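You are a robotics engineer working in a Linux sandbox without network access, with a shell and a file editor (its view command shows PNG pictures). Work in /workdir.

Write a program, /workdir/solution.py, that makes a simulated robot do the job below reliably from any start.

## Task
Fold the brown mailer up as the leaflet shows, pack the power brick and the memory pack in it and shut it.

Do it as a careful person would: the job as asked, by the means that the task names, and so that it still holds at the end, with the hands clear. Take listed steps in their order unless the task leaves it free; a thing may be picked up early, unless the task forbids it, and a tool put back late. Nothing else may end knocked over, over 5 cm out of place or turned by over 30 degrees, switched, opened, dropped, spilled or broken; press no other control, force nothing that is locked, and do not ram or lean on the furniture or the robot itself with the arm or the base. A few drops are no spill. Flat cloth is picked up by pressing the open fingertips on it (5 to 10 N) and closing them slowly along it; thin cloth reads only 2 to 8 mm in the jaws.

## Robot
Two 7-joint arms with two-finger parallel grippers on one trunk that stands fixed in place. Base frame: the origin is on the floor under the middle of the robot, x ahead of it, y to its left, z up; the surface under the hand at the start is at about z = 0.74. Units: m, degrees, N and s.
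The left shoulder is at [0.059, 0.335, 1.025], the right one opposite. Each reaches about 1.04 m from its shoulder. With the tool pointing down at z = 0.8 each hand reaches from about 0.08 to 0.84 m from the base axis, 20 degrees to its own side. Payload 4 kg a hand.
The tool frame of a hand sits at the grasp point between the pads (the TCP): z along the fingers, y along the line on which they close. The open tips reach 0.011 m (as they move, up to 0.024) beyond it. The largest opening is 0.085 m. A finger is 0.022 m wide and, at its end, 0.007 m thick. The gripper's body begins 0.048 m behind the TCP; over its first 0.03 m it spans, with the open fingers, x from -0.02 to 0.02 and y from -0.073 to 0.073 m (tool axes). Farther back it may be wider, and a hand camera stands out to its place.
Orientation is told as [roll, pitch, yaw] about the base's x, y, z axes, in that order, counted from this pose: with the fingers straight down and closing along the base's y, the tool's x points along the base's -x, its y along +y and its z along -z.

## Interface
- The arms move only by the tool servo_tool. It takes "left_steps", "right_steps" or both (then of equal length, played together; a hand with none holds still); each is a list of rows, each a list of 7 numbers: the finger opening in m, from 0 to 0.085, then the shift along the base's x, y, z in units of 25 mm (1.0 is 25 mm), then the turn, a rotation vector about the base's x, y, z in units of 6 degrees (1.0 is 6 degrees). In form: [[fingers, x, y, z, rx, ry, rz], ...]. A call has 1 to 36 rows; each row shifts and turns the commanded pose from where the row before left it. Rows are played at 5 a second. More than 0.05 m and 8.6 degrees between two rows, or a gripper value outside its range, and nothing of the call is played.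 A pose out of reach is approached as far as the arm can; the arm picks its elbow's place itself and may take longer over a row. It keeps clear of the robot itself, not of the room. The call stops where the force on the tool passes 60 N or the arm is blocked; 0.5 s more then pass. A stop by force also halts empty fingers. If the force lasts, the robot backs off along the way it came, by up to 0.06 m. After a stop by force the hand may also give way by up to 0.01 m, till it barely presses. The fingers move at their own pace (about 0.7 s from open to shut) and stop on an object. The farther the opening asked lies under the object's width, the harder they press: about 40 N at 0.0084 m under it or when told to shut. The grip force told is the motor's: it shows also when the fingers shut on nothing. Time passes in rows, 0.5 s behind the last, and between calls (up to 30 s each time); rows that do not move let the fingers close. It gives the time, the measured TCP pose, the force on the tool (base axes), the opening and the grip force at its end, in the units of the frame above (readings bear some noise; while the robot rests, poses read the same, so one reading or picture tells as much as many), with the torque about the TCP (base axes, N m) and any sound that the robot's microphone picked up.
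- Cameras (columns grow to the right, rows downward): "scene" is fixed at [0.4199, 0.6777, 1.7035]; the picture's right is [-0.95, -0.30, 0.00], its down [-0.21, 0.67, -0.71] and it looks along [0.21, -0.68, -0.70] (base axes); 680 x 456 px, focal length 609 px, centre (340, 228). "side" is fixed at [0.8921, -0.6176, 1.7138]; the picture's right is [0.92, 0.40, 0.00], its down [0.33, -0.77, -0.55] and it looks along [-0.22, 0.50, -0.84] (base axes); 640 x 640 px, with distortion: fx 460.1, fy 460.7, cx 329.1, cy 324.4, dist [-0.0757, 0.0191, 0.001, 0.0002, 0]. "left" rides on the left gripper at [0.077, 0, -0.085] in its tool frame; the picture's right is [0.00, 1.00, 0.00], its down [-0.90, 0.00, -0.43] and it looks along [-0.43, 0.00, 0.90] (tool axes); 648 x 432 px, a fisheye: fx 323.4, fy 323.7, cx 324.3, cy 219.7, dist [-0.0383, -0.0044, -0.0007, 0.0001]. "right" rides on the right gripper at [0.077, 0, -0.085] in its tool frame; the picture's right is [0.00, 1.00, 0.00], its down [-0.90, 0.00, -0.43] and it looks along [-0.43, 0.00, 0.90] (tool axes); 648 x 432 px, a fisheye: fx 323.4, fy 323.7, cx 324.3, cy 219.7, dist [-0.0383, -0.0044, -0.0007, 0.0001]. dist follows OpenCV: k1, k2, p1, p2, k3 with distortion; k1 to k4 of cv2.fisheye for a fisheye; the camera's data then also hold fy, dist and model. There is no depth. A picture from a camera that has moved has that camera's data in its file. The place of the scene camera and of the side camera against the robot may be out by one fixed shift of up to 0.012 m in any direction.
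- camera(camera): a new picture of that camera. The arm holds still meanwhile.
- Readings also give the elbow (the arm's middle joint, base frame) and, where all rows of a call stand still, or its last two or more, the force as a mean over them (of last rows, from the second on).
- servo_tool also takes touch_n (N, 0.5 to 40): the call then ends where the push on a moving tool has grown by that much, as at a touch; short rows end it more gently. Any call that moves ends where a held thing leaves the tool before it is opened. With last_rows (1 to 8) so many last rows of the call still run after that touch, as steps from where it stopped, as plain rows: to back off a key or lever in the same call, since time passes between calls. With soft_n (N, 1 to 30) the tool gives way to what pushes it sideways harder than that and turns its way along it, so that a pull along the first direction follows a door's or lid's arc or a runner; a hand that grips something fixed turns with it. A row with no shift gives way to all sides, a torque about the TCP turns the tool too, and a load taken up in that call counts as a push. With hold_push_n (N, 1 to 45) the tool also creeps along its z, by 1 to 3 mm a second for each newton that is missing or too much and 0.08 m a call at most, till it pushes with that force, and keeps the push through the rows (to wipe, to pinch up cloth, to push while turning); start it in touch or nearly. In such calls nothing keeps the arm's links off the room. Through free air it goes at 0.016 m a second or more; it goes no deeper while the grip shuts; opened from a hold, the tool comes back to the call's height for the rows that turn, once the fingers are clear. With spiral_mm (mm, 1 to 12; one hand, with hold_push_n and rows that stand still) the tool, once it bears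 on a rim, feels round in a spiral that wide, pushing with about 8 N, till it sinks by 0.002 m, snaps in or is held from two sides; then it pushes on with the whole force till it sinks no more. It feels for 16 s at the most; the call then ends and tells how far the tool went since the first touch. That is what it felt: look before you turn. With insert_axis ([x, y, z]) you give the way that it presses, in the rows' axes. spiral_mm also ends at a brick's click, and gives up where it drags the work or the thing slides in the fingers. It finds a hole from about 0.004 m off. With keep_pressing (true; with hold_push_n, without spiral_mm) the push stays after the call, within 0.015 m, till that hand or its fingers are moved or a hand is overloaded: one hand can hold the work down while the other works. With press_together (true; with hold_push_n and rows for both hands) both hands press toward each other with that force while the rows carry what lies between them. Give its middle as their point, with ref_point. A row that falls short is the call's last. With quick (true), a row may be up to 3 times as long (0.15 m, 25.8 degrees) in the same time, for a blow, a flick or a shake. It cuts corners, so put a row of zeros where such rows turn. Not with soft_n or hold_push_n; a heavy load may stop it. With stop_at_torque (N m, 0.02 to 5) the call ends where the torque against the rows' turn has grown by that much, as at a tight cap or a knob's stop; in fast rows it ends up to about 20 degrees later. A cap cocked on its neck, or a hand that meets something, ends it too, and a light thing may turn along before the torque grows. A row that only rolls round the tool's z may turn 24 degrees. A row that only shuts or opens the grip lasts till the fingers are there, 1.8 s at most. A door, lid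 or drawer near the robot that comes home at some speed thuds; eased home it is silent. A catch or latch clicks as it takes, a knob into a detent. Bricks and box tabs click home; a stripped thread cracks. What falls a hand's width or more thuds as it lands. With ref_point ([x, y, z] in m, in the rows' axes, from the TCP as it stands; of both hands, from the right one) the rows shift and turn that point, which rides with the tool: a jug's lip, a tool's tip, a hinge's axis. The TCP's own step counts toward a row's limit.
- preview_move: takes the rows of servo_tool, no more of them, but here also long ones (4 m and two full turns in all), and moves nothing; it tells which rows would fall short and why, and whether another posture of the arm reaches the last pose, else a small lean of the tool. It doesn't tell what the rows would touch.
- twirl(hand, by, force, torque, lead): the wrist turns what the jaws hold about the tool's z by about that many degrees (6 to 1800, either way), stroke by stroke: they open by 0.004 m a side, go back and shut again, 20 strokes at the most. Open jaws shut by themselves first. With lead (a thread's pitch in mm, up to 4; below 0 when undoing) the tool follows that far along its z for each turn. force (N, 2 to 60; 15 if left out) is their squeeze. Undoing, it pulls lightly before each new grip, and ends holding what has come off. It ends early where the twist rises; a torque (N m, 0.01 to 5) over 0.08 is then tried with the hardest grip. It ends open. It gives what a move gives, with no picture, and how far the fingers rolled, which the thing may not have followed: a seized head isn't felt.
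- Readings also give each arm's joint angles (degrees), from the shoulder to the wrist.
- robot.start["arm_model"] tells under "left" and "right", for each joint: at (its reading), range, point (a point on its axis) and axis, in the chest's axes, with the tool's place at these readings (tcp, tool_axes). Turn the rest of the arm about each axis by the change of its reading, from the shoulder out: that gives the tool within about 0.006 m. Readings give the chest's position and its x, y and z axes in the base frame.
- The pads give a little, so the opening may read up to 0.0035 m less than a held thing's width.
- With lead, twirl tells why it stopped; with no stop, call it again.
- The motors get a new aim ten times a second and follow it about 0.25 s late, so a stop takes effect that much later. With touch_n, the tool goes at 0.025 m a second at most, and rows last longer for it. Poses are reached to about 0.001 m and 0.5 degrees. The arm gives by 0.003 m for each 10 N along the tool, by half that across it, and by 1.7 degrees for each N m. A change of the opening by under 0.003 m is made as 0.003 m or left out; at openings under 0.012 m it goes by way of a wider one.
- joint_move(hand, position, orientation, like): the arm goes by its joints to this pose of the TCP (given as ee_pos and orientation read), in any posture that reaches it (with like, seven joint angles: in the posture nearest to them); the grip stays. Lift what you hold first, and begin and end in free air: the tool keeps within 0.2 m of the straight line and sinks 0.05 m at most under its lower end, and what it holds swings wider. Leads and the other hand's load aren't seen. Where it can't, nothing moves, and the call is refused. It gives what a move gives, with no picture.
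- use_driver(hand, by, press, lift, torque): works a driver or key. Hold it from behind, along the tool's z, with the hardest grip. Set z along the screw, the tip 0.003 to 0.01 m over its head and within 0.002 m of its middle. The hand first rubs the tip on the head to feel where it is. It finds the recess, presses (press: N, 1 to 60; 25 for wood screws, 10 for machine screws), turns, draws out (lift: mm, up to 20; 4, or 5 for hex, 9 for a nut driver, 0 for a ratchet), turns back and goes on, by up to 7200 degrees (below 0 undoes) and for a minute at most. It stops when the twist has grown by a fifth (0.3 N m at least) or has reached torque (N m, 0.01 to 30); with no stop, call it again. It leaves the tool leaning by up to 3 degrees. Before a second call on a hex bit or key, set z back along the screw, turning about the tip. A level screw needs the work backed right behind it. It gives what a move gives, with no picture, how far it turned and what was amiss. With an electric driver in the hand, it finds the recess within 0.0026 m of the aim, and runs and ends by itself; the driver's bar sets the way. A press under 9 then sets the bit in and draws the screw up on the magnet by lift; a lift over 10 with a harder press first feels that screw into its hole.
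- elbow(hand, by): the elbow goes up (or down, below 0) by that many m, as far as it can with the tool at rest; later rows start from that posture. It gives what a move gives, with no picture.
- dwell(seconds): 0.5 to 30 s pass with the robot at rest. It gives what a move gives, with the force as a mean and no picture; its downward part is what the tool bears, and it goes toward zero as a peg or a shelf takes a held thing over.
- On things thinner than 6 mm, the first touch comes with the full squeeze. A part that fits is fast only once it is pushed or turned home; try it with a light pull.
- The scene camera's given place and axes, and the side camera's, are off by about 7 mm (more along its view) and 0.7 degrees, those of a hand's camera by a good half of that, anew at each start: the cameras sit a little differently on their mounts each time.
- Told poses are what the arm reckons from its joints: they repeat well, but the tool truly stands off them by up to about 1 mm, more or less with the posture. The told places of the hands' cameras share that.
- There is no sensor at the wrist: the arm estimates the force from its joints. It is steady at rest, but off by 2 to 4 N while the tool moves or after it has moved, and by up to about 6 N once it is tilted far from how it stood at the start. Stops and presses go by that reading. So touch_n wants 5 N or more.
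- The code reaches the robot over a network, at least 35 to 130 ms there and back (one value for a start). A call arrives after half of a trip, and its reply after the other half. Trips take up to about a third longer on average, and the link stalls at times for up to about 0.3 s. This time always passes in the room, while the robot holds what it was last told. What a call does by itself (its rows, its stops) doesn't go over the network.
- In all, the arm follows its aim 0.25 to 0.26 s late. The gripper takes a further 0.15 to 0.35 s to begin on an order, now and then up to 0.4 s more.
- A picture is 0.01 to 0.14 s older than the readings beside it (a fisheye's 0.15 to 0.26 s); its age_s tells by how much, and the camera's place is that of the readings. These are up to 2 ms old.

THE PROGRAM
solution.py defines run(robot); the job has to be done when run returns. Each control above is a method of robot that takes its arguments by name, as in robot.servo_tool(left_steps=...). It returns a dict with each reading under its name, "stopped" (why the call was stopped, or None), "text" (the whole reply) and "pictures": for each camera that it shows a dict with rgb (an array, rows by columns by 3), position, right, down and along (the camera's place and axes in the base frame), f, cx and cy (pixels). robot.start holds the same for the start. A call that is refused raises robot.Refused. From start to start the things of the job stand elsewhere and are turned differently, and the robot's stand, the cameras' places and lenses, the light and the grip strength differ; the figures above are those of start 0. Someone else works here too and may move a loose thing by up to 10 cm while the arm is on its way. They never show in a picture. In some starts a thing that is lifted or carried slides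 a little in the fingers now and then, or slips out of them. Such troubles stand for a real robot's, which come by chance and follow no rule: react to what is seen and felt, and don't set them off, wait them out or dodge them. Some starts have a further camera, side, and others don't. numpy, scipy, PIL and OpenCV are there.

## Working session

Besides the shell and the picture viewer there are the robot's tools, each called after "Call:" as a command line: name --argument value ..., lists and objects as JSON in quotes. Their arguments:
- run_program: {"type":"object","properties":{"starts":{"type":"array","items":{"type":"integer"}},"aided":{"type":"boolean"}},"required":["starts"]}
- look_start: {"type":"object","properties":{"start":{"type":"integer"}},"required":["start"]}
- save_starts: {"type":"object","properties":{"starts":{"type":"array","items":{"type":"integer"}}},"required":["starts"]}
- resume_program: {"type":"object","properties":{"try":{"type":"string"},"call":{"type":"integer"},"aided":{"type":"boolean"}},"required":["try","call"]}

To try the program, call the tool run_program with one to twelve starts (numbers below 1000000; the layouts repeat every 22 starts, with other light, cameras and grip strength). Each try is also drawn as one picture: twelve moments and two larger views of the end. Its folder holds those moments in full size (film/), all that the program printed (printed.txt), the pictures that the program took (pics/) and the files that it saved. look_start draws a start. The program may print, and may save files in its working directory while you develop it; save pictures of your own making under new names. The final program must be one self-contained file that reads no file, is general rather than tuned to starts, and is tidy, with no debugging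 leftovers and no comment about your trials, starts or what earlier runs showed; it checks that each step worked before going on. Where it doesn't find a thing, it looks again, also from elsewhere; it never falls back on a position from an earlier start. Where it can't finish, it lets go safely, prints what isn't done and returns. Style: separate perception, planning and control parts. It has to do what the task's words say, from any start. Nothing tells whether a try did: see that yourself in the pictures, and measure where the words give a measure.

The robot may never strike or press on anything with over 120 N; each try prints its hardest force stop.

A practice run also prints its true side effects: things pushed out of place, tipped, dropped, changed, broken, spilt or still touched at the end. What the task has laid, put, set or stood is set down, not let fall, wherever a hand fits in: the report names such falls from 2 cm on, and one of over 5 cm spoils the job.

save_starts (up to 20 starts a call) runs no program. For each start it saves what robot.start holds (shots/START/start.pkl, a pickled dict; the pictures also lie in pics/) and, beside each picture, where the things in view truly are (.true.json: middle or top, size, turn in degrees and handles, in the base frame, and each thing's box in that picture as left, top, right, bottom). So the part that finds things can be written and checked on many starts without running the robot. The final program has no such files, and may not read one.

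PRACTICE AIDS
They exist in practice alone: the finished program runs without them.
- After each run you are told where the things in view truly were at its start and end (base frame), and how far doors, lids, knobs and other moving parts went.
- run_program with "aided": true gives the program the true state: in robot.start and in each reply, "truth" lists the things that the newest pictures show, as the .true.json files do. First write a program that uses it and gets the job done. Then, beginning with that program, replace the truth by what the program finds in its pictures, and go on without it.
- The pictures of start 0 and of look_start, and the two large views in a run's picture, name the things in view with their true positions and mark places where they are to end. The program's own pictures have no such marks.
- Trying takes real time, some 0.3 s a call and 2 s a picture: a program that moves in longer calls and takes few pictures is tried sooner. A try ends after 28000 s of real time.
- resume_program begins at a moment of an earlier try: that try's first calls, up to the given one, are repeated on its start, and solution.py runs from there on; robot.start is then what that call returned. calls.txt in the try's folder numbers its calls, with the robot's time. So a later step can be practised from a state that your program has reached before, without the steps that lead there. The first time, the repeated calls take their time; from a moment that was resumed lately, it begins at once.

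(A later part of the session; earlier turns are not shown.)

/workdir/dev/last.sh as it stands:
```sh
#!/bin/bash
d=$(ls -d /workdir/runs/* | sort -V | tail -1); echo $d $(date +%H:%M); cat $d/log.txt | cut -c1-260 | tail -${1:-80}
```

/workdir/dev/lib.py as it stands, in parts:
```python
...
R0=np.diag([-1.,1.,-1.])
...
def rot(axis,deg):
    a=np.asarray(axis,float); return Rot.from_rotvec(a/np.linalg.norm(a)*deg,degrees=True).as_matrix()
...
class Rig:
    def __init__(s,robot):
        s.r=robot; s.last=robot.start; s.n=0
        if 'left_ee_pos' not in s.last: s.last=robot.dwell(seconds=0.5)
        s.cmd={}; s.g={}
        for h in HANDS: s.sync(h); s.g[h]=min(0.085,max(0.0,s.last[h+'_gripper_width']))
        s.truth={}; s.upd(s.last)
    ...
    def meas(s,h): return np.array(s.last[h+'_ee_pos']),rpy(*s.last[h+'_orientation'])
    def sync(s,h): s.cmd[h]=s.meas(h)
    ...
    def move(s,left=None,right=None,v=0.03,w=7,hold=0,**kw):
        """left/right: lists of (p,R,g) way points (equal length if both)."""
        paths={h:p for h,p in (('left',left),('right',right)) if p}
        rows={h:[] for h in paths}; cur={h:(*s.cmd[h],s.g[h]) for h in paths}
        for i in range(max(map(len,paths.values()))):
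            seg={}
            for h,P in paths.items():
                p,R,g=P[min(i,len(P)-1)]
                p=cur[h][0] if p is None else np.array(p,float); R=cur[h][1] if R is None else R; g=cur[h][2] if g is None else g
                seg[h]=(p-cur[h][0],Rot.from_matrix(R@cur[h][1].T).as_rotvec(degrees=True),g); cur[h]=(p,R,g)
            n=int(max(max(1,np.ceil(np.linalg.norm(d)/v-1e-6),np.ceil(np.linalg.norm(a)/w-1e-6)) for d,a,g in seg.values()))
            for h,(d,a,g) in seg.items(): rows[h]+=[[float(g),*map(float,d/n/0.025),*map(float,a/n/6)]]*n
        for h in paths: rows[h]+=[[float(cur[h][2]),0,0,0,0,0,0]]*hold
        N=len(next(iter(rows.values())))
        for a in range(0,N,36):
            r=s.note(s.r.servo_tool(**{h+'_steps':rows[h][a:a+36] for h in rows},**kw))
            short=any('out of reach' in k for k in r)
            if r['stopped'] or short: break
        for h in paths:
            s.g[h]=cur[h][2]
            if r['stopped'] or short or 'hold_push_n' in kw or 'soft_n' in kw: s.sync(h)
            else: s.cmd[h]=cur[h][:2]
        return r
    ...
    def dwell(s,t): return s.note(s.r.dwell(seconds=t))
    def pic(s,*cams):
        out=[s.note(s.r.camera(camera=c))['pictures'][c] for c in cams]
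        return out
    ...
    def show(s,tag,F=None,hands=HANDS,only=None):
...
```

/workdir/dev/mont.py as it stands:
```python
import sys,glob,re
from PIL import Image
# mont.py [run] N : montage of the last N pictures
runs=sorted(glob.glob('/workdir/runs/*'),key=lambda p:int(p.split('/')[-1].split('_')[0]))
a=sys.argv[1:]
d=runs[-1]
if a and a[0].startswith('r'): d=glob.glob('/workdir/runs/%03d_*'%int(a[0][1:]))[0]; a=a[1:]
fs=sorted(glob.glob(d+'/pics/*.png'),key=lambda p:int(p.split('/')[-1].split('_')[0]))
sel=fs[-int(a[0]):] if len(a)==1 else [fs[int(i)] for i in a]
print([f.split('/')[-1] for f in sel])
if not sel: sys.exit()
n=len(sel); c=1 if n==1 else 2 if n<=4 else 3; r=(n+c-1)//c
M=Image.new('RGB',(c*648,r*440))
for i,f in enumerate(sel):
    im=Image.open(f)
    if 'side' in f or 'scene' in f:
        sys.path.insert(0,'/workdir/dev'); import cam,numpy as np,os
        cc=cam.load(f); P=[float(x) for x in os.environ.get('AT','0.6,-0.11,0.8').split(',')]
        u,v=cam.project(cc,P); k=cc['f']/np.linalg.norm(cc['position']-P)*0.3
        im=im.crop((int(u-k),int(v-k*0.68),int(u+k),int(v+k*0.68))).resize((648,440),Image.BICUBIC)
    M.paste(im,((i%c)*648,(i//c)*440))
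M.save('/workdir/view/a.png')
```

```bash
cd /workdir; dev/last.sh; python3 dev/mont.py 4
```

```text
/workdir/runs/009_start0 00:13
[2] 16s l: L(-50.2,25.3,25.5) f(1,1,-2) g70 R(48.8,-150.7,51.3) f(-2,0,0) g0 M(-0,-0,1;-87,0) 
[4] 19s lpress: L(-48.4,26.2,17.2) f(-6,-10,34) g74 R(48.7,-151.4,51.8) f(-2,1,0) g0 M(0,0,1;-87,0) 
[5] 21s low: R(39.9,-146.9,25.9) f(0,-1,2) g0 M(0,0,1;-87,0) 
[6] 22s low: R(40.5,-146.8,23.7) f(1,0,2) g0 M(0,0,1;-87,0) 
[7] 24s edge: R(40.9,-138.7,23.9) f(0,-6,2) g0 M(1,1,1;-87,0) 
[8] 25s 2 0.2: R(41.1,-138.3,24.1) f(1,-5,0) g0 M(1,1,1;-87,0) 
[9] 26s 4 2.2: R(41.2,-138.1,26.7) f(-0,-6,-1) g0 M(1,1,1;-87,0) FW=2
[10] 28s 6 3.7: R(41.2,-138.0,28.4) f(-1,-7,-2) g0 M(1,2,1;-87,0) FW=4
[11] 29s 9 5.2: R(40.6,-137.6,31.4) f(-1,-5,-1) g0 M(1,2,1;-87,0) FW=5
[12] 31s 12 0.3: R(39.9,-133.5,36.1) f(-1,1,-0) g0 M(1,2,1;-87,0) 
[13] 32s 16 0.3: R(40.4,-132.1,41.4) f(1,0,0) g0 M(1,2,1;-87,0) 
[14] 34s 20 0.3: R(40.2,-130.9,45.2) f(0,-0,0) g0 M(1,2,1;-87,0) 
[15] 36s 25 0.3: R(40.6,-128.5,49.7) f(0,-1,0) g0 M(1,2,1;-87,0) 
[16] 38s 30 0.3: R(40.7,-126.2,54.5) f(-2,-2,-0) g0 M(1,2,1;-87,0) 
[17] 39s 35 0.3: R(40.3,-123.5,59.3) f(1,-1,-0) g0 M(1,2,1;-87,0) 
[18] 41s 40 0.3: R(40.9,-119.6,63.7) f(-1,-1,0) g0 M(1,2,1;-87,0) 
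[19] 43s 45 0.3: R(40.9,-116.0,68.2) f(1,-2,-2) g0 M(1,2,1;-87,0) 
[]
```

```bash
cd /workdir; cat runs/009_start0/calls.txt | head -9; cat > solution.py <<'E'
import sys; sys.path.insert(0,'/workdir/dev')
from lib import *
from lib import print
def run(robot):
    g=Rig(robot); F=(np.array([0.5955,-0.115,0.74]),rot([0,0,1],-87.4))
    W=lambda x,y,z: F[0]+F[1]@np.array([x,y,z])/1000
    O=lambda a: F[1]@rot([0,0,1],a+180)@R0
    S=lambda t:g.show(t,F,['right'])
    for pre,tilt in ((9,0),(9,3),(14,2)):
        dy=(F[1].T@(np.array(g.truth['front wall']['pivot'])-F[0]))[1]*1000+61.4
        R=rot(F[1][:,0],tilt)@O(90)
        lead=lambda y,z: W(40,y+dy,z)-R@np.array([0.011,0,0.0242])
        z0=22*np.sin(np.radians(tilt))
        g.move(right=[(lead(-140,70),R,None),(lead(-140,z0+3),R,None)],hold=2); g.sync('right')
        g.move(right=[(lead(-136,z0-0.5),R,None)],hold=2);S(f'--- {pre} {tilt}')
        g.move(right=[(lead(-129.4+pre,z0-0.5),None,None)],v=0.002,hold=2);S('edge')
        L=68-pre
        arc=lambda t:(lead(-61.4-L*np.cos(np.radians(t)),z0-0.5+L*np.sin(np.radians(t))),None,None)
        for t in (4,8,12,16,20,25,30,35,40,45):
            g.move(right=[arc(t)],v=0.002); a=g.truth["front wall"]["now"]; S(f'{t} {a}')
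            if t>=12 and a<3: break
        else:
            g.pic('right','left')
            break
E
```

```text
1 4.8 s servo_tool
2 8.0 s servo_tool
3 9.7 s servo_tool
4 11.5 s servo_tool
5 14.3 s servo_tool
6 15.5 s servo_tool
7 16.5 s servo_tool
8 18.8 s servo_tool
9 20.7 s servo_tool
```

Call:
resume_program --try "009_start0" --call 8 --aided true

```text
start 0: the program ran to its end; ended at 54 s after 23 calls; force stops 0; side effects: mailer is still touched; picture: runs/010_start0/film.png
truly, at the start (base frame, m): brown mailer middle [0.594, -0.115, 0.741], turned -87.0 degrees; power brick middle [0.768, 0.203, 0.752], turned 158.0 degrees; brown mailer inside top [0.598, -0.114, 0.743], turned -87.0 degrees; memory pack middle [0.815, -0.488, 0.749], turned 138.0 degrees; brown mailer right inner wall middle [0.604, -0.326, 0.741], turned to 0.0 degrees (shut 90.0, open 0.0); brown mailer right wall top middle [0.602, -0.289, 0.741], turned to 0.0 degrees (shut 90.0, open 0.0); brown mailer right front ear middle [0.506, -0.246, 0.741], turned to -0.0 degrees (shut 90.0, open 0.0); brown mailer right outer wall middle [0.6, -0.252, 0.741], turned to 0.0 degrees (shut 90.0, open 0.0); brown mailer right back ear middle [0.694, -0.238, 0.741], turned to 0.0 degrees (shut 90.0, open 0.0); brown mailer front wall middle [0.499, -0.119, 0.741], turned to 0.0 degrees (shut 90.0, open 0.0); brown mailer right lid wing middle [0.789, -0.223, 0.741], turned to 0.0 degrees (shut 90.0, open 0.0)
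truly, at the end (base frame, m): brown mailer middle [0.609, -0.119, 0.741], turned -84.0 degrees; power brick middle [0.768, 0.203, 0.752], turned 158.0 degrees; brown mailer inside top [0.613, -0.118, 0.743], turned -84.0 degrees; memory pack middle [0.815, -0.488, 0.749], turned 138.0 degrees; brown mailer front wall middle [0.514, -0.129, 0.742], turned to 0.1 degrees (shut 90.0, open 0.0); brown mailer back wall middle [0.704, -0.109, 0.742], turned to 0.1 degrees (shut 90.0, open 0.0); brown mailer left outer wall middle [0.594, 0.018, 0.742], turned to 0.5 degrees (shut 90.0, open 0.0); brown mailer left back ear middle [0.689, 0.018, 0.742], turned to 0.0 degrees (shut 90.0, open 0.0); brown mailer right front ear middle [0.528, -0.255, 0.742], turned to 0.2 degrees (shut 90.0, open 0.0); brown mailer left wall top middle [0.591, 0.055, 0.742], turned to 0.2 degrees (shut 90.0, open 0.0); brown mailer left front ear middle [0.502, -0.002, 0.742], turned to 0.0 degrees (shut 90.0, open 0.0); brown mailer left inner wall middle [0.587, 0.092, 0.743], turned to -0.1 degrees (shut 90.0, open 0.0); brown mailer lid middle [0.797, -0.099, 0.742], turned to -0.1 degrees (shut 90.0, open 0.0); brown mailer right outer wall middle [0.623, -0.256, 0.742], turned to 0.5 degrees (shut 90.0, open 0.0); brown mailer left lid wing middle [0.785, 0.018, 0.742], turned to 0.0 degrees (shut 90.0, open 0.0); brown mailer right back ear middle [0.716, -0.236, 0.742], turned to 0.3 degrees (shut 90.0, open 0.0)
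truly, parts that move: brown mailer right inner wall turns from 90 (shut) to 0 (open) degrees: 0 at the start, 0 to 0 on the way, -0 at the end; brown mailer right wall top turns from 90 (shut) to 0 (open) degrees: 0 at the start, 0 to 0 on the way, -0 at the end; brown mailer right front ear turns from 90 (shut) to 0 (open) degrees: -0 at the start, -0 to 0.2 on the way, 0.2 at the end; brown mailer right outer wall turns from 90 (shut) to 0 (open) degrees: 0 at the start, 0 to 0.5 on the way, 0.5 at the end; brown mailer right back ear turns from 90 (shut) to 0 (open) degrees: 0 at the start, 0 to 0.3 on the way, 0.3 at the end; brown mailer front wall turns from 90 (shut) to 0 (open) degrees: 0 at the start, 0 to 12.4 on the way, 0.1 at the end; brown mailer right lid wing turns from 90 (shut) to 0 (open) degrees: 0 at the start, 0 to 0 on the way, 0 at the end; brown mailer left outer wall turns from 90 (shut) to 0 (open) degrees: 0 at the start, 0 to 0.6 on the way, 0.5 at the end
```

```bash
cd /workdir; dev/last.sh; python3 dev/mont.py 4
```

```text
/workdir/runs/010_start0 00:17
[2] 23s --- 9 0: R(39.9,-147.8,23.6) f(0,-0,0) g0 M(-0,-0,1;-87,0) 
[3] 25s edge: R(40.5,-138.3,24.0) f(1,-11,5) g0 M(1,1,1;-87,0) 
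[4] 27s 4 1.2: R(40.7,-137.1,25.4) f(1,-7,-1) g0 M(1,2,1;-87,0) 
[5] 28s 8 5.0: R(40.8,-136.8,30.0) f(-0,-5,-2) g0 M(1,2,1;-87,0) FW=5
[6] 29s 12 6.8: R(40.1,-136.3,34.0) f(-1,-5,-3) g0 M(1,3,1;-87,0) FW=7
[7] 30s 16 0.1: R(39.5,-130.5,40.7) f(1,-1,-0) g0 M(1,3,1;-87,0) 
[9] 33s --- 9 3: R(40.3,-145.3,24.4) f(-1,-2,2) g0 M(1,3,1;-87,0) 
[10] 36s edge: R(41.2,-135.6,23.9) f(2,-10,2) g0 M(2,4,1;-86,0) 
[11] 37s 4 2.0: R(41.5,-135.5,26.1) f(-0,-7,-1) g0 M(2,5,1;-86,0) FW=2
[12] 38s 8 5.3: R(41.5,-134.9,30.1) f(4,-8,-1) g0 M(2,5,1;-86,0) FW=5
[13] 40s 12 7.9: R(41.6,-134.2,34.3) f(1,-7,-2) g0 M(2,5,1;-86,0) FW=8
[14] 41s 16 0.0: R(40.1,-128.4,40.3) f(-0,-3,-0) g0 M(2,5,1;-86,0) 
[16] 44s --- 14 2: R(39.4,-141.7,23.9) f(1,-1,0) g0 M(2,5,1;-86,0) 
[17] 47s edge: R(41.2,-130.1,23.8) f(3,-14,6) g0 M(3,9,1;-85,0) 
[18] 48s 4 0.7: R(42.1,-127.7,24.8) f(3,-11,1) g0 M(4,11,1;-85,0) 
[19] 49s 8 3.3: R(42.1,-127.5,28.3) f(4,-11,-1) g0 M(4,11,1;-85,0) FW=3
[20] 50s 12 6.4: R(42.0,-127.0,31.6) f(2,-11,-1) g0 M(4,11,1;-85,0) FW=6
[21] 51s 16 9.5: R(42.2,-126.5,35.5) f(3,-10,-1) g0 M(4,11,1;-85,0) FW=10
[22] 52s 20 12.4: R(42.4,-125.3,38.5) f(1,-12,-0) g0 M(5,12,1;-84,0) FW=12
[23] 54s 25 0.1: R(39.4,-115.2,47.3) f(-0,-1,-0) g0 M(5,13,1;-84,0) 
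[]
```

```bash
cd /workdir; cat > solution.py <<'E'
import sys; sys.path.insert(0,'/workdir/dev')
from lib import *
from lib import print
def run(robot):
    g=Rig(robot); F=(np.array([0.5955,-0.115,0.74]),rot([0,0,1],-87.4))
    W=lambda x,y,z: F[0]+F[1]@np.array([x,y,z])/1000
    O=lambda a: F[1]@rot([0,0,1],a+180)@R0
    S=lambda t:g.show(t,F,['right'])
    g.move(right=[(W(70,-110,70),O(0),0.085)])
    for pre,tilt in ((4,4),(7,4)):
        dy=(F[1].T@(np.array(g.truth['front wall']['pivot'])-F[0]))[1]*1000+61.4
        R=rot(F[1][:,0],tilt)@O(0)
        sg=-np.sign(R[:,1]@F[1][:,1])
        lead=lambda y,z: W(60,y+dy,z)-R@np.array([0,sg*0.0427,0.011])
        z0=7*np.sin(np.radians(tilt))
        g.move(right=[(lead(-140,70),R,None),(lead(-140,z0+3),R,None)],hold=2); g.sync('right')
        g.move(right=[(lead(-136,z0-0.5),R,None)],hold=2);S(f'--- {pre} {tilt}')
        g.move(right=[(lead(-129.4+pre,z0-0.5),None,None)],v=0.002,hold=2);S('edge')
        L=68-pre
        arc=lambda t:(lead(-61.4-L*np.cos(np.radians(t)),z0-0.5+L*np.sin(np.radians(t))),None,None)
        for t in (4,8,12,16,20,25,30,35,40,45):
            g.move(right=[arc(t)],v=0.002); a=g.truth["front wall"]["now"]; S(f'{t} {a}')
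            if t>=12 and a<3: break
        else:
            g.pic('right','left')
            break
E
```

```text
(no output)
```

Call:
resume_program --try "009_start0" --call 8 --aided true

```text
start 0: the program ran to its end; ended at 41 s after 13 calls; force stops 0; side effects: mailer is still touched; picture: runs/011_start0/film.png
truly, at the start (base frame, m): brown mailer middle [0.594, -0.115, 0.741], turned -87.0 degrees; power brick middle [0.768, 0.203, 0.752], turned 158.0 degrees; brown mailer inside top [0.598, -0.114, 0.743], turned -87.0 degrees; memory pack middle [0.815, -0.488, 0.749], turned 138.0 degrees; brown mailer right inner wall middle [0.604, -0.326, 0.741], turned to 0.0 degrees (shut 90.0, open 0.0); brown mailer right wall top middle [0.602, -0.289, 0.741], turned to 0.0 degrees (shut 90.0, open 0.0); brown mailer right front ear middle [0.506, -0.246, 0.741], turned to -0.0 degrees (shut 90.0, open 0.0); brown mailer right outer wall middle [0.6, -0.252, 0.741], turned to 0.0 degrees (shut 90.0, open 0.0); brown mailer right back ear middle [0.694, -0.238, 0.741], turned to 0.0 degrees (shut 90.0, open 0.0); brown mailer front wall middle [0.499, -0.119, 0.741], turned to 0.0 degrees (shut 90.0, open 0.0); brown mailer right lid wing middle [0.789, -0.223, 0.741], turned to 0.0 degrees (shut 90.0, open 0.0)
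truly, at the end (base frame, m): brown mailer middle [0.596, -0.116, 0.741], turned -88.0 degrees; power brick middle [0.768, 0.203, 0.752], turned 158.0 degrees; brown mailer inside top [0.6, -0.116, 0.743], turned -88.0 degrees; memory pack middle [0.815, -0.488, 0.749], turned 138.0 degrees; brown mailer front wall middle [0.501, -0.12, 0.742], turned to 0.0 degrees (shut 90.0, open 0.0); brown mailer right front ear middle [0.507, -0.247, 0.742], turned to 0.0 degrees (shut 90.0, open 0.0); brown mailer back wall middle [0.691, -0.112, 0.741], turned to 0.0 degrees (shut 90.0, open 0.0); brown mailer left outer wall middle [0.59, 0.022, 0.741], turned to 0.0 degrees (shut 90.0, open 0.0); brown mailer left back ear middle [0.684, 0.016, 0.742], turned to 0.0 degrees (shut 90.0, open 0.0); brown mailer right outer wall middle [0.602, -0.253, 0.742], turned to 0.1 degrees (shut 90.0, open 0.0); brown mailer left wall top middle [0.588, 0.059, 0.742], turned to 0.5 degrees (shut 90.0, open 0.0); brown mailer right wall top middle [0.603, -0.29, 0.742], turned to -0.0 degrees (shut 90.0, open 0.0); brown mailer left front ear middle [0.496, 0.008, 0.742], turned to 0.0 degrees (shut 90.0, open 0.0); brown mailer left inner wall middle [0.587, 0.096, 0.742], turned to -0.0 degrees (shut 90.0, open 0.0); brown mailer lid middle [0.785, -0.108, 0.742], turned to -0.0 degrees (shut 90.0, open 0.0); brown mailer right inner wall middle [0.605, -0.327, 0.742], turned to -0.0 degrees (shut 90.0, open 0.0)
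truly, parts that move: brown mailer right inner wall turns from 90 (shut) to 0 (open) degrees: 0 at the start, 0 to 0 on the way, -0 at the end; brown mailer right wall top turns from 90 (shut) to 0 (open) degrees: 0 at the start, 0 to 0 on the way, -0 at the end; brown mailer right front ear turns from 90 (shut) to 0 (open) degrees: -0 at the start, -0 to -0 on the way, 0 at the end; brown mailer right outer wall turns from 90 (shut) to 0 (open) degrees: 0 at the start, 0 to 0.1 on the way, 0.1 at the end; brown mailer right back ear turns from 90 (shut) to 0 (open) degrees: 0 at the start, 0 to 0 on the way, 0 at the end; brown mailer front wall turns from 90 (shut) to 0 (open) degrees: 0 at the start, 0 to 0 on the way, 0 at the end; brown mailer right lid wing turns from 90 (shut) to 0 (open) degrees: 0 at the start, 0 to 0 on the way, 0 at the end; brown mailer back wall turns from 90 (shut) to 0 (open) degrees: 0 at the start, 0 to 0 on the way, 0 at the end
```

```bash
cd /workdir; dev/last.sh; python3 dev/mont.py 4
```

```text
/workdir/runs/011_start0 00:19
[3] 26s --- 4 4: R(59.9,-95.0,14.1) f(1,-1,2) g85 M(-0,-0,1;-88,0) 
[4] 28s edge: R(60.0,-92.4,12.7) f(-1,-14,4) g86 M(-0,-0,1;-88,0) 
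[5] 29s 4 0.0: R(60.1,-92.4,13.0) f(-2,-13,-4) g85 M(-0,-0,1;-88,0) 
[6] 30s 8 0.0: R(60.3,-83.0,22.5) f(-0,1,0) g85 M(1,-1,1;-88,0) 
[7] 32s 12 0.0: R(60.4,-82.6,27.3) f(0,-2,1) g85 M(1,-1,1;-88,0) 
[9] 35s --- 7 4: R(59.8,-94.1,13.8) f(-0,0,1) g85 M(1,-1,1;-88,0) 
[10] 37s edge: R(59.7,-92.3,12.2) f(-0,-18,5) g86 M(1,-1,1;-88,0) 
[11] 38s 4 0.0: R(59.7,-92.5,12.5) f(-1,-17,-3) g86 M(1,-1,1;-88,0) 
[12] 40s 8 0.0: R(59.5,-80.0,21.7) f(-0,0,0) g85 M(1,0,1;-88,0) 
[13] 41s 12 0.0: R(59.2,-79.8,26.0) f(-1,0,1) g85 M(1,0,1;-88,0) 
[]
```

```bash
cd /workdir; python3 - <<'E'
s=open('solution.py').read()
s=s.replace("    g.move(right=[(W(70,-110,70),O(0),0.085)])\n","""    g.move(left=[(W(-50,25,30),O(110),0.07)]); g.sync('left')
    g.move(left=[(W(-50,25,14),None,None)],v=0.004,hold=2); g.show('press',F)
    g.move(left=[(W(-50,60,14),None,None)],v=0.005,hold=2); g.show('drag',F)
    g.move(left=[(None,None,None)],hold=5,hold_push_n=35,keep_pressing=True); g.show('lpress',F)
    g.move(right=[(W(70,-110,70),O(0),0.085)])
""")
open('solution.py','w').write(s)
E
```

```text
(no output)
```

Call:
resume_program --try "009_start0" --call 8 --aided true

```text
start 0: the program ran to its end; ended at 50 s after 18 calls; force stops 0; side effects: mailer is still touched; mailer left side is still touched; picture: runs/012_start0/film.png
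truly, at the start (base frame, m): brown mailer middle [0.594, -0.115, 0.741], turned -87.0 degrees; power brick middle [0.768, 0.203, 0.752], turned 158.0 degrees; brown mailer inside top [0.598, -0.114, 0.743], turned -87.0 degrees; memory pack middle [0.815, -0.488, 0.749], turned 138.0 degrees; brown mailer right inner wall middle [0.604, -0.326, 0.741], turned to 0.0 degrees (shut 90.0, open 0.0); brown mailer right wall top middle [0.602, -0.289, 0.741], turned to 0.0 degrees (shut 90.0, open 0.0); brown mailer right front ear middle [0.506, -0.246, 0.741], turned to -0.0 degrees (shut 90.0, open 0.0); brown mailer right outer wall middle [0.6, -0.252, 0.741], turned to 0.0 degrees (shut 90.0, open 0.0); brown mailer right back ear middle [0.694, -0.238, 0.741], turned to 0.0 degrees (shut 90.0, open 0.0); brown mailer front wall middle [0.499, -0.119, 0.741], turned to 0.0 degrees (shut 90.0, open 0.0); brown mailer right lid wing middle [0.789, -0.223, 0.741], turned to 0.0 degrees (shut 90.0, open 0.0)
truly, at the end (base frame, m): brown mailer middle [0.624, -0.113, 0.741], turned -87.0 degrees; power brick middle [0.768, 0.203, 0.752], turned 158.0 degrees; brown mailer inside top [0.628, -0.113, 0.743], turned -87.0 degrees; memory pack middle [0.815, -0.488, 0.749], turned 138.0 degrees; brown mailer front wall middle [0.529, -0.118, 0.742], turned to 0.0 degrees (shut 90.0, open 0.0); brown mailer right front ear middle [0.536, -0.246, 0.742], turned to 0.0 degrees (shut 90.0, open 0.0); brown mailer back wall middle [0.719, -0.108, 0.741], turned to 0.0 degrees (shut 90.0, open 0.0); brown mailer left outer wall middle [0.617, 0.024, 0.741], turned to 0.0 degrees (shut 90.0, open 0.0); brown mailer left back ear middle [0.711, 0.019, 0.742], turned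 to 0.0 degrees (shut 90.0, open 0.0); brown mailer right outer wall middle [0.631, -0.251, 0.742], turned to 0.0 degrees (shut 90.0, open 0.0); brown mailer left wall top middle [0.615, 0.061, 0.742], turned to 0.4 degrees (shut 90.0, open 0.0); brown mailer right wall top middle [0.633, -0.288, 0.742], turned to -0.1 degrees (shut 90.0, open 0.0); brown mailer left front ear middle [0.523, 0.009, 0.742], turned to 0.0 degrees (shut 90.0, open 0.0); brown mailer lid middle [0.813, -0.104, 0.742], turned to -0.0 degrees (shut 90.0, open 0.0); brown mailer left lid wing middle [0.807, 0.014, 0.742], turned to 0.0 degrees (shut 90.0, open 0.0); brown mailer left inner wall middle [0.613, 0.098, 0.742], turned to -0.0 degrees (shut 90.0, open 0.0)
truly, parts that move: brown mailer right inner wall turns from 90 (shut) to 0 (open) degrees: 0 at the start, 0 to 0 on the way, -0 at the end; brown mailer right wall top turns from 90 (shut) to 0 (open) degrees: 0 at the start, -0.1 to 0 on the way, -0.1 at the end; brown mailer right front ear turns from 90 (shut) to 0 (open) degrees: -0 at the start, -0 to -0 on the way, 0 at the end; brown mailer right outer wall turns from 90 (shut) to 0 (open) degrees: 0 at the start, 0 to 0.3 on the way, 0 at the end; brown mailer right back ear turns from 90 (shut) to 0 (open) degrees: 0 at the start, 0 to 0.2 on the way, 0.2 at the end; brown mailer front wall turns from 90 (shut) to 0 (open) degrees: 0 at the start, 0 to 9.4 on the way, 0 at the end; brown mailer right lid wing turns from 90 (shut) to 0 (open) degrees: 0 at the start, 0 to 0 on the way, 0 at the end; brown mailer back wall turns from 90 (shut) to 0 (open) degrees: 0 at the start, 0 to 0 on the way, 0 at the end
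```

```bash
cd /workdir; dev/last.sh; python3 dev/mont.py 4
```

```text
/workdir/runs/012_start0 00:21
   !  stopped in row 1 (left hand): the held thing left the tool; the commanded pose is now the measured one
[2] 22s press: L(-48.9,25.8,18.5) f(2,-1,8) g71 R(48.6,-151.7,51.5) f(-0,-0,2) g0 M(-0,-0,1;-87,0) 
[3] 24s drag: L(-47.2,58.8,18.2) f(2,-4,8) g71 R(48.6,-151.7,51.5) f(-0,-1,2) g0 M(-1,22,1;-89,0) 
[4] 26s lpress: L(-46.3,60.0,15.7) f(-4,-13,34) g76 R(48.7,-152.3,52.1) f(-0,-0,2) g0 M(-1,23,1;-89,0) 
[7] 33s --- 4 4: R(60.1,-71.1,14.0) f(-1,-2,2) g85 M(-1,24,1;-89,0) 
[8] 36s edge: R(60.7,-62.8,13.8) f(1,-7,1) g85 M(0,26,1;-88,0) 
[9] 37s 4 1.0: R(59.8,-59.7,18.4) f(-0,-1,-1) g85 M(0,26,1;-88,0) 
[10] 38s 8 1.0: R(59.5,-58.7,22.6) f(-1,-3,1) g85 M(0,26,1;-88,0) 
[11] 39s 12 1.0: R(59.9,-57.9,27.3) f(-1,-3,-1) g85 M(0,26,1;-88,0) 
[13] 42s --- 7 4: R(59.5,-67.8,14.1) f(-1,-1,2) g85 M(0,26,1;-88,0) 
[14] 45s edge: R(60.5,-59.9,13.3) f(2,-12,6) g86 M(-1,28,1;-87,0) 
[15] 46s 4 2.5: R(61.5,-58.8,15.6) f(2,-7,0) g85 M(-1,28,1;-87,0) FW=2
[16] 47s 8 5.8: R(61.5,-58.7,19.6) f(2,-7,-1) g85 M(-1,29,1;-87,0) FW=6
[17] 48s 12 9.4: R(61.6,-57.7,24.1) f(2,-6,-3) g85 M(-1,29,1;-87,0) FW=9
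[18] 50s 16 0.0: R(60.5,-53.2,30.1) f(-0,-0,-1) g85 M(-1,29,1;-87,0) 
[]
```

```bash
cd /workdir; python3 - <<'E'
s=open('dev/lib.py').read()
s=s.replace('''        paths={h:p for h,p in (('left',left),('right',right)) if p}
''','''        r=s._move(left,right,v,w,hold,**kw)
        if r['stopped'] and 'held thing left' in r['stopped']: r=s._move(left and left[-1:],right and right[-1:],v,w,hold,**kw)
        return r
    def _move(s,left,right,v,w,hold,**kw):
        paths={h:p for h,p in (('left',left),('right',right)) if p}
''')
open('dev/lib.py','w').write(s)
E
cat > solution.py <<'E'
import sys; sys.path.insert(0,'/workdir/dev')
from lib import *
from lib import print
def run(robot):
    g=Rig(robot); F=(np.array([0.5955,-0.115,0.74]),rot([0,0,1],-87.4))
    W=lambda x,y,z: F[0]+F[1]@np.array([x,y,z])/1000
    O=lambda a: F[1]@rot([0,0,1],a+180)@R0
    S=lambda t:g.show(t,F,['right'])
    g.move(left=[(W(-50,25,30),O(110),0.07)]); g.sync('left')
    g.move(left=[(W(-50,25,30),O(180),0.07)])
    g.move(left=[(W(-60,0,10),None,None)],v=0.004,hold=2); g.show('press',F)
    g.move(left=[(W(-60,-35,10),None,None)],v=0.005,hold=2); g.show('drag',F)
    g.move(left=[(None,None,None)],hold=5,hold_push_n=25,keep_pressing=True); g.show('lpress',F)
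    dy=(F[1].T@(np.array(g.truth['front wall']['pivot'])-F[0]))[1]*1000+61.4
    R=rot(F[1][:,0],35)@O(90)
    lead=lambda y,z: W(60,y+dy,z)-R@np.array([0.011,0,0.0242])
    g.move(right=[(lead(-150,60),R,0.0),(lead(-145,-12),R,None),(lead(-125,-12),R,None)],hold=2); S('under')
    def at(t,r=55):
        t=np.radians(t); return (lead(-61.4-r*np.cos(t)-1.4*np.sin(t),1.4+r*np.sin(t)-1.4*np.cos(t)),None,None)
    def ramp(t):
        t=np.radians(t); return (lead(-61.4-68*np.cos(t)+7,68*np.sin(t)-10),None,None)
    for t in (5,10,20,30,40,50):
        g.move(right=[ramp(t)],v=0.005,hold=2); g.dwell(0.5); S(f'{t} {g.last["right_mean force"]}')
    for t in (50,60,75,90):
        g.move(right=[at(t)],v=0.005,hold=2); g.dwell(0.5); S(f'{t} {g.last["right_mean force"]}')
    g.pic('side','left')
    for t in (80,70,60,50,40):
        g.move(right=[at(t)],v=0.005,hold=2); g.dwell(0.5); S(f'{t} {g.last["right_mean force"]}')
    g.move(right=[at(t) for t in (50,60,70,80,90,100,110,120)],v=0.01,hold=2); g.dwell(0.5); S(f'120 {g.last["right_mean force"]}')
    g.pic('side','left')
    for t in (105,90,75,60,45):
        g.move(right=[at(t)],v=0.005,hold=2); g.dwell(0.5); S(f'{t} {g.last["right_mean force"]}')
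    g.dwell(20); S('20s')
E
```

```text
(no output)
```

Call:
resume_program --try "009_start0" --call 8 --aided true

```text
start 0: the program ran to its end; ended at 111 s after 54 calls; force stops 0; side effects: mailer is still touched; picture: runs/013_start0/film.png
truly, at the start (base frame, m): brown mailer middle [0.594, -0.115, 0.741], turned -87.0 degrees; power brick middle [0.768, 0.203, 0.752], turned 158.0 degrees; brown mailer inside top [0.598, -0.114, 0.743], turned -87.0 degrees; memory pack middle [0.815, -0.488, 0.749], turned 138.0 degrees; brown mailer right inner wall middle [0.604, -0.326, 0.741], turned to 0.0 degrees (shut 90.0, open 0.0); brown mailer right wall top middle [0.602, -0.289, 0.741], turned to 0.0 degrees (shut 90.0, open 0.0); brown mailer right front ear middle [0.506, -0.246, 0.741], turned to -0.0 degrees (shut 90.0, open 0.0); brown mailer right outer wall middle [0.6, -0.252, 0.741], turned to 0.0 degrees (shut 90.0, open 0.0); brown mailer right back ear middle [0.694, -0.238, 0.741], turned to 0.0 degrees (shut 90.0, open 0.0); brown mailer front wall middle [0.499, -0.119, 0.741], turned to 0.0 degrees (shut 90.0, open 0.0); brown mailer right lid wing middle [0.789, -0.223, 0.741], turned to 0.0 degrees (shut 90.0, open 0.0)
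truly, at the end (base frame, m): brown mailer middle [0.575, -0.116, 0.741], turned -86.0 degrees; power brick middle [0.768, 0.203, 0.752], turned 158.0 degrees; brown mailer inside top [0.579, -0.116, 0.743], turned -86.0 degrees; memory pack middle [0.815, -0.488, 0.749], turned 138.0 degrees; brown mailer left outer wall middle [0.565, 0.021, 0.742], turned to 0.0 degrees (shut 90.0, open 0.0); brown mailer front wall middle [0.48, -0.123, 0.742], turned to 0.0 degrees (shut 90.0, open 0.0); brown mailer right front ear middle [0.49, -0.25, 0.742], turned to 0.1 degrees (shut 90.0, open 0.0); brown mailer left front ear middle [0.472, 0.004, 0.742], turned to 0.1 degrees (shut 90.0, open 0.0); brown mailer left wall top middle [0.563, 0.058, 0.742], turned to 0.5 degrees (shut 90.0, open 0.0); brown mailer back wall middle [0.67, -0.11, 0.741], turned to 0.0 degrees (shut 90.0, open 0.0); brown mailer left back ear middle [0.66, 0.017, 0.742], turned to 0.0 degrees (shut 90.0, open 0.0); brown mailer left inner wall middle [0.56, 0.095, 0.742], turned to -0.0 degrees (shut 90.0, open 0.0); brown mailer right outer wall middle [0.584, -0.253, 0.742], turned to 0.0 degrees (shut 90.0, open 0.0); brown mailer right wall top middle [0.587, -0.291, 0.742], turned to -0.0 degrees (shut 90.0, open 0.0); brown mailer right inner wall middle [0.589, -0.327, 0.742], turned to -0.0 degrees (shut 90.0, open 0.0); brown mailer lid middle [0.764, -0.103, 0.742], turned to -0.0 degrees (shut 90.0, open 0.0)
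truly, parts that move: brown mailer right inner wall turns from 90 (shut) to 0 (open) degrees: 0 at the start, 0 to 0 on the way, -0 at the end; brown mailer right wall top turns from 90 (shut) to 0 (open) degrees: 0 at the start, 0 to 0 on the way, -0 at the end; brown mailer right front ear turns from 90 (shut) to 0 (open) degrees: -0 at the start, -0 to 0.1 on the way, 0.1 at the end; brown mailer right outer wall turns from 90 (shut) to 0 (open) degrees: 0 at the start, 0 to 0.1 on the way, 0 at the end; brown mailer right back ear turns from 90 (shut) to 0 (open) degrees: 0 at the start, 0 to 0 on the way, 0 at the end; brown mailer front wall turns from 90 (shut) to 0 (open) degrees: 0 at the start, -0.1 to 0 on the way, 0 at the end; brown mailer right lid wing turns from 90 (shut) to 0 (open) degrees: 0 at the start, 0 to 0 on the way, 0 at the end; brown mailer back wall turns from 90 (shut) to 0 (open) degrees: 0 at the start, 0 to 0 on the way, 0 at the end
```

```bash
cd /workdir; dev/last.sh; python3 dev/mont.py 4
```

```text
/workdir/runs/013_start0 00:26
   !  stopped in row 1 (left hand): the held thing left the tool; the commanded pose is now the measured one
[4] 26s press: L(-57.2,4.1,18.7) f(3,5,8) g71 R(48.9,-151.8,51.4) f(-0,-1,2) g0 M(-0,-3,1;-87,0) 
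[5] 28s drag: L(-58.9,-30.7,18.4) f(1,4,8) g71 R(48.9,-151.7,51.5) f(-0,-1,2) g0 M(-1,-21,1;-86,0) 
[6] 30s lpress: L(-58.8,-30.0,17.2) f(-4,-1,25) g73 R(48.8,-152.0,51.7) f(-0,-1,3) g0 M(-1,-21,1;-86,0) 
   !  right hand out of reach, approached as far as the arm can: row 6 (row 6: joint 4 at its end (1 is at the shoulder); short by 0.007 m and 5.0 degrees)
[7] 32s under: R(58.6,-188.3,70.1) f(-1,2,2) g0 M(-1,-21,1;-86,0) 
[9] 37s 5 [-12.96, -0.4, 25.12]: R(59.3,-169.8,17.7) f(-0,-13,25) g0 M(-1,-21,1;-86,0) 
[11] 39s 10 [-10.85, 2.04, 12.04]: R(59.4,-169.2,18.2) f(-3,-11,12) g0 M(0,-21,1;-86,0) 
[13] 42s 20 [-2.52, 0.53, 0.6]: R(59.5,-162.2,26.6) f(-1,-3,1) g0 M(0,-21,1;-86,0) 
[15] 45s 30 [-0.31, -0.11, -0.52]: R(59.8,-157.0,36.7) f(0,-0,-1) g0 M(0,-21,1;-86,0) 
[17] 47s 40 [-1.59, 0.37, 1.12]: R(59.8,-150.1,46.3) f(-0,-2,1) g0 M(0,-21,1;-86,0) 
[19] 50s 50 [-1.81, 0.54, -0.81]: R(60.1,-141.7,54.9) f(-1,-2,-1) g0 M(0,-21,1;-86,0) 
[21] 52s 50 [-0.53, 0.12, 0.6]: R(59.6,-141.2,55.5) f(-0,-0,1) g0 M(0,-21,1;-86,0) 
[23] 55s 60 [-2.2, 0.31, -0.16]: R(59.8,-133.8,61.7) f(-1,-2,-0) g0 M(0,-21,1;-86,0) 
[25] 58s 75 [-2.43, 1.21, 1.25]: R(59.4,-120.3,67.2) f(-1,-2,1) g0 M(0,-21,1;-86,0) 
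[27] 60s 90 [-2.41, 0.36, 0.48]: R(60.2,-106.3,69.1) f(-0,-2,1) g0 M(0,-21,1;-86,0) 
[31] 63s 80 [0.6, 1.47, 0.79]: R(59.8,-115.9,68.5) f(-2,1,1) g0 M(0,-21,1;-86,0) 
[33] 66s 70 [0.92, 1.44, 0.88]: R(59.4,-124.9,65.7) f(-1,1,1) g0 M(0,-21,1;-86,0) 
[35] 68s 60 [0.46, 0.16, 1.98]: R(59.8,-133.6,61.4) f(-0,1,2) g0 M(0,-21,1;-86,0) 
[37] 71s 50 [-0.4, 1.89, 2.27]: R(59.8,-141.5,55.8) f(-2,-0,2) g0 M(0,-21,1;-86,0) 
[39] 73s 40 [1.44, 1.01, 3.46]: R(59.8,-148.3,48.7) f(-1,1,3) g0 M(0,-21,1;-86,0) 
[41] 77s 120 [-1.95, 2.35, 1.47]: R(60.0,-78.6,62.9) f(-2,-2,2) g0 M(0,-21,1;-86,0) 
[45] 80s 105 [1.37, -0.96, 2.24]: R(59.8,-92.3,68.2) f(1,1,2) g0 M(0,-21,1;-86,0) 
[47] 82s 90 [1.84, -0.23, 1.66]: R(60.0,-107.1,68.9) f(0,2,2) g0 M(0,-21,1;-86,0) 
[49] 85s 75 [-0.74, 0.22, 0.81]: R(59.6,-120.6,67.7) f(-0,-1,1) g0 M(0,-21,1;-86,0) 
[51] 88s 60 [0.38, 1.91, 1.49]: R(59.8,-134.0,61.2) f(-2,0,1) g0 M(0,-21,1;-86,0) 
[53] 91s 45 [-0.33, 0.03, 1.3]: R(59.7,-145.0,52.4) f(0,-1,1) g0 M(0,-21,1;-86,0) 
[54] 111s 20s: R(59.7,-145.0,52.4) f(-0,-0,1) g0 M(0,-21,1;-86,0) 
['047_side.png', '048_left.png', '064_side.png', '065_left.png']
```

```bash
cd /workdir; python3 - <<'E'
s=open('dev/lib.py').read()
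s=s.replace("            if r['stopped'] or short: break\n","            if short and s.strict: raise RuntimeError('short')\n            if r['stopped'] or short: break\n")
s=s.replace("s.r=robot; s.last","s.strict=True; s.r=robot; s.last")
open('dev/lib.py','w').write(s)
s=open('solution.py').read()
a=s.index("    g.move(left=[(W(-50,25,30)"); b=s.index("    dy=")
s=s[:a]+s[b:]
s=s.replace("rot(F[1][:,0],35)","rot(F[1][:,0],25)").replace("W(60,y+dy,z)","W(40,y+dy,z)")
s=s.replace("(lead(-150,60),R,0.0),(lead(-145,-12),R,None),(lead(-125,-12),R,None)","(lead(-140,30),R,0.0),(lead(-138,-14),R,None),(lead(-124,-14),R,None)")
s=s.replace("+7,68*np.sin(t)-10","+5,68*np.sin(t)-11")
s=s.replace("""g.dwell(0.5); S(f'{t} {g.last["right_mean force"]}')""","S(t)").replace("""g.dwell(0.5); S(f'120 {g.last["right_mean force"]}')""","S(120)")
s=s.replace("    g.pic('side','left')\n","    g.pic('side','left')\n    if g.truth['front wall']['now']<20: return\n",1)
open('solution.py','w').write(s)
E
sed -n 8,16p runs/013_start0/calls.txt
```

```text
8 18.8 s servo_tool
9 19.7 s servo_tool
10 20.5 s servo_tool
11 23.3 s servo_tool
12 26.1 s servo_tool
13 28.5 s servo_tool
14 30.3 s servo_tool
15 32.1 s servo_tool
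16 35.7 s servo_tool
```

Call:
resume_program --try "013_start0" --call 14 --aided true

```text
start 0: the program ran to its end; ended at 87 s after 27 calls; force stops 0; side effects: mailer is still touched; picture: runs/014_start0/film.png
truly, at the start (base frame, m): brown mailer middle [0.594, -0.115, 0.741], turned -87.0 degrees; power brick middle [0.768, 0.203, 0.752], turned 158.0 degrees; brown mailer inside top [0.598, -0.114, 0.743], turned -87.0 degrees; memory pack middle [0.815, -0.488, 0.749], turned 138.0 degrees; brown mailer right inner wall middle [0.604, -0.326, 0.741], turned to 0.0 degrees (shut 90.0, open 0.0); brown mailer right wall top middle [0.602, -0.289, 0.741], turned to 0.0 degrees (shut 90.0, open 0.0); brown mailer right front ear middle [0.506, -0.246, 0.741], turned to -0.0 degrees (shut 90.0, open 0.0); brown mailer right outer wall middle [0.6, -0.252, 0.741], turned to 0.0 degrees (shut 90.0, open 0.0); brown mailer right back ear middle [0.694, -0.238, 0.741], turned to 0.0 degrees (shut 90.0, open 0.0); brown mailer front wall middle [0.499, -0.119, 0.741], turned to 0.0 degrees (shut 90.0, open 0.0); brown mailer right lid wing middle [0.789, -0.223, 0.741], turned to 0.0 degrees (shut 90.0, open 0.0)
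truly, at the end (base frame, m): brown mailer middle [0.598, -0.101, 0.741], turned -71.0 degrees; power brick middle [0.768, 0.203, 0.752], turned 158.0 degrees; brown mailer inside top [0.602, -0.099, 0.743], turned -71.0 degrees; memory pack middle [0.815, -0.488, 0.749], turned 138.0 degrees; brown mailer front wall middle [0.514, -0.129, 0.762], turned to 37.4 degrees (shut 90.0, open 0.0); brown mailer left outer wall middle [0.553, 0.029, 0.742], turned to 0.2 degrees (shut 90.0, open 0.0); brown mailer left front ear middle [0.473, -0.009, 0.761], turned to 0.0 degrees (shut 90.0, open 0.0); brown mailer back wall middle [0.688, -0.069, 0.741], turned to 0.0 degrees (shut 90.0, open 0.0); brown mailer left wall top middle [0.541, 0.065, 0.742], turned to 0.4 degrees (shut 90.0, open 0.0); brown mailer left back ear middle [0.645, 0.051, 0.742], turned to 0.1 degrees (shut 90.0, open 0.0); brown mailer right front ear middle [0.557, -0.25, 0.761], turned to -0.0 degrees (shut 90.0, open 0.0); brown mailer left inner wall middle [0.528, 0.099, 0.742], turned to -0.0 degrees (shut 90.0, open 0.0); brown mailer right outer wall middle [0.643, -0.23, 0.741], turned to 0.0 degrees (shut 90.0, open 0.0); brown mailer right back ear middle [0.729, -0.19, 0.742], turned to 0.0 degrees (shut 90.0, open 0.0); brown mailer lid middle [0.777, -0.039, 0.742], turned to -0.0 degrees (shut 90.0, open 0.0); brown mailer left lid wing middle [0.739, 0.073, 0.742], turned to 0.1 degrees (shut 90.0, open 0.0)
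truly, parts that move: brown mailer right inner wall turns from 90 (shut) to 0 (open) degrees: 0 at the start, 0 to 0 on the way, 0 at the end; brown mailer right wall top turns from 90 (shut) to 0 (open) degrees: 0 at the start, 0 to 0 on the way, -0 at the end; brown mailer right front ear turns from 90 (shut) to 0 (open) degrees: -0 at the start, -0 to -0 on the way, -0 at the end; brown mailer right outer wall turns from 90 (shut) to 0 (open) degrees: 0 at the start, 0 to 0 on the way, 0 at the end; brown mailer right back ear turns from 90 (shut) to 0 (open) degrees: 0 at the start, 0 to 0 on the way, 0 at the end; brown mailer front wall turns from 90 (shut) to 0 (open) degrees: 0 at the start, 0 to 73.2 on the way, 37.4 at the end; brown mailer right lid wing turns from 90 (shut) to 0 (open) degrees: 0 at the start, 0 to 0 on the way, 0 at the end; brown mailer back wall turns from 90 (shut) to 0 (open) degrees: 0 at the start, 0 to 0 on the way, 0 at the end
```

```bash
cd /workdir; dev/last.sh; python3 dev/mont.py 4
```

```text
/workdir/runs/014_start0 00:28
[1] 33s under: R(39.9,-164.6,3.2) f(-1,-1,2) g0 M(-1,-21,1;-86,0) 
[2] 34s 5: R(40.1,-165.8,11.9) f(1,-2,-1) g0 M(-1,-21,1;-86,0) FW=3
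[3] 36s 10: R(40.3,-165.5,17.2) f(0,-4,-0) g0 M(-1,-21,1;-86,0) FW=7
[4] 37s 20: R(40.7,-163.5,27.4) f(-0,-4,-3) g0 M(0,-21,1;-86,0) FW=15
[5] 39s 30: R(41.2,-159.0,38.9) f(2,-7,-2) g0 M(0,-21,1;-86,0) FW=25
[6] 40s 40: R(41.3,-153.0,49.1) f(0,-6,-2) g0 M(0,-20,1;-86,0) FW=35
[7] 42s 50: R(40.2,-143.2,58.0) f(-1,-7,0) g0 M(0,-20,1;-86,0) FW=47
[8] 43s 50: R(39.9,-140.4,59.8) f(1,-6,-1) g0 M(0,-20,1;-86,0) FW=50
[9] 45s 60: R(39.7,-132.2,64.8) f(-1,-7,-0) g0 M(0,-20,1;-86,0) FW=58
[10] 46s 75: R(39.5,-120.2,70.3) f(-1,-7,0) g0 M(0,-20,1;-86,0) FW=70
[11] 48s 90: R(42.1,-109.2,70.1) f(2,-10,1) g0 M(-1,-14,1;-83,0) FW=73
[14] 49s 80: R(41.4,-114.7,69.9) f(0,-3,-2) g0 M(-1,-14,1;-83,0) FW=68
[15] 51s 70: R(40.2,-122.5,69.3) f(-1,-2,-0) g0 M(-1,-14,1;-83,0) FW=62
[16] 52s 60: R(40.3,-131.1,64.9) f(0,-2,1) g0 M(-1,-14,1;-83,0) FW=54
[17] 54s 50: R(40.1,-138.3,59.7) f(-0,-1,2) g0 M(-1,-14,1;-83,0) FW=46
[18] 55s 40: R(40.4,-145.6,52.0) f(-1,0,3) g0 M(-1,-14,1;-83,0) FW=37
[19] 58s 120: R(43.7,-83.1,63.5) f(2,-14,0) g0 M(-15,5,1;-70,0) FW=68
[22] 60s 105: R(42.9,-91.9,67.8) f(1,-3,-5) g0 M(-15,3,1;-71,0) FW=64
[23] 61s 90: R(40.5,-104.2,73.5) f(2,-2,1) g0 M(-15,3,1;-71,0) FW=58
[24] 63s 75: R(40.1,-117.7,71.1) f(-1,-0,2) g0 M(-15,3,1;-71,0) FW=38
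[25] 64s 60: R(39.9,-131.0,65.1) f(-1,0,1) g0 M(-15,3,1;-71,0) FW=38
[26] 66s 45: R(40.3,-142.6,56.9) f(-2,1,1) g0 M(-15,3,1;-71,0) FW=38
[27] 87s 20s: R(40.3,-142.6,57.0) f(-1,1,1) g0 M(-14,3,1;-71,0) FW=37
['036_side.png', '037_left.png', '046_side.png', '047_left.png']
```

```bash
cd /workdir; cat >> dev/lib.py <<'E'

PIV={'right inner wall':(178.3,0),'right wall top':(171.3,0),'right outer wall':(103.3,0),'front wall':(0,-61.4),'back wall':(0,61.4),'left outer wall':(-103.3,0),'brown mailer':(0,0)}
class Box:
    """Box frame in mm."""
    def __init__(s,x,y,yaw,z=0.74): s.c=np.array([x,y,z]); s.yaw=yaw; s.R=rot([0,0,1],yaw)
    def __getitem__(s,i): return (s.c,s.R)[i]
    def W(s,*p): return s.c+s.R@np.array(p,float).ravel()/1000
    def att(s,head,lean=0,toward=None):
        t=np.radians(head if toward is None else toward)
        return s.R@rot([-np.sin(t),np.cos(t),0],lean)@rot([0,0,1],head+180)@R0
def true_box(g):
    m=g.truth['brown mailer']; A=[(0,0)];B=[m['centre'][:2]]
    for n,p in PIV.items():
        t=g.truth.get(n)
        if t and 'pivot' in t and t['n']==m['n'] and abs(p[0])<110: A.append(p);B.append(t['pivot'][:2])
    A=np.array(A)/1000;B=np.array(B); yaw=m['yaw']
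    if len(A)>=4:
        a=A-A.mean(0);b=B-B.mean(0); y2=np.degrees(np.arctan2(np.sum(a[:,0]*b[:,1]-a[:,1]*b[:,0]),np.sum(a*b)))
        yaw+=np.clip((y2-yaw+180)%360-180,-0.5,0.5)
    c=B.mean(0)-rot([0,0,1],yaw)[:2,:2]@A.mean(0)
    return Box(c[0],c[1],yaw)
def exact(g,h,p,R,w=None,tol=0.0007):
    g.move(**{h:[(p,R,w)]},hold=1)
    for _ in range(2):
        e=g.meas(h)[0]-p; a=np.degrees(np.linalg.norm(Rot.from_matrix(g.meas(h)[1]@R.T).as_rotvec()))
        if np.linalg.norm(e)<tol and a<0.7: break
        g.sync(h); g.move(**{h:[(p,R,w)]},hold=1)
E
cat > solution.py <<'E'
import sys; sys.path.insert(0,'/workdir/dev')
from lib import *
from lib import print
def run(robot):
    g=Rig(robot); F=true_box(g); W=F.W
    S=lambda t:g.show(t,F,['left'])
    R=F.att(180)
    g.move(left=[(W(-100,0,200),R,0.06),(W(0,0,60),F.att(90),0.06)]); R=F.att(90)
    exact(g,'left',W(0,0,26),R); S('above')
    for d in (19,15,10,5,0):
        g.move(left=[(W(0,0,d),R,None)],v=0.005,hold=2); S(d)
    g.move(left=[(W(-50,0,0),R,None)],v=0.005,hold=2); S('drag -X slow')
    g.move(left=[(W(-100,0,0),R,None)],v=0.025,hold=2); S('drag -X fast')
    g.move(left=[(W(-100,40,0),R,None)],v=0.01,hold=2); S('drag +Y')
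    g.move(left=[(W(-100,40,0),F.att(110),None)],v=0.01,w=3,hold=2); S('turn 20')
    g.move(left=[(W(-100,40,0),F.att(90),None)],v=0.01,w=3,hold=2); S('turn back')
    for lean in (0,25):
        g.move(left=[(W(-100,40,40),None,None)])
        R=F.att(180,lean,180); tp=lambda x,y,z:W(x,y,z)-R@[0,0,0.0242]
        exact(g,'left',tp(-100,20,20),R,0.0)
        g.move(left=[(tp(-100,20,-8+11*np.sin(np.radians(lean))),R,None)],v=0.005,hold=2); S(f'closed {lean}')
        g.move(left=[(tp(-100,-20,-8+11*np.sin(np.radians(lean))),R,None)],v=0.01,hold=2); S('drag')
        g.move(left=[(tp(-100,20,-8+11*np.sin(np.radians(lean))),R,None)],v=0.01,hold=2); S('drag back')
E
```

```text
(no output)
```

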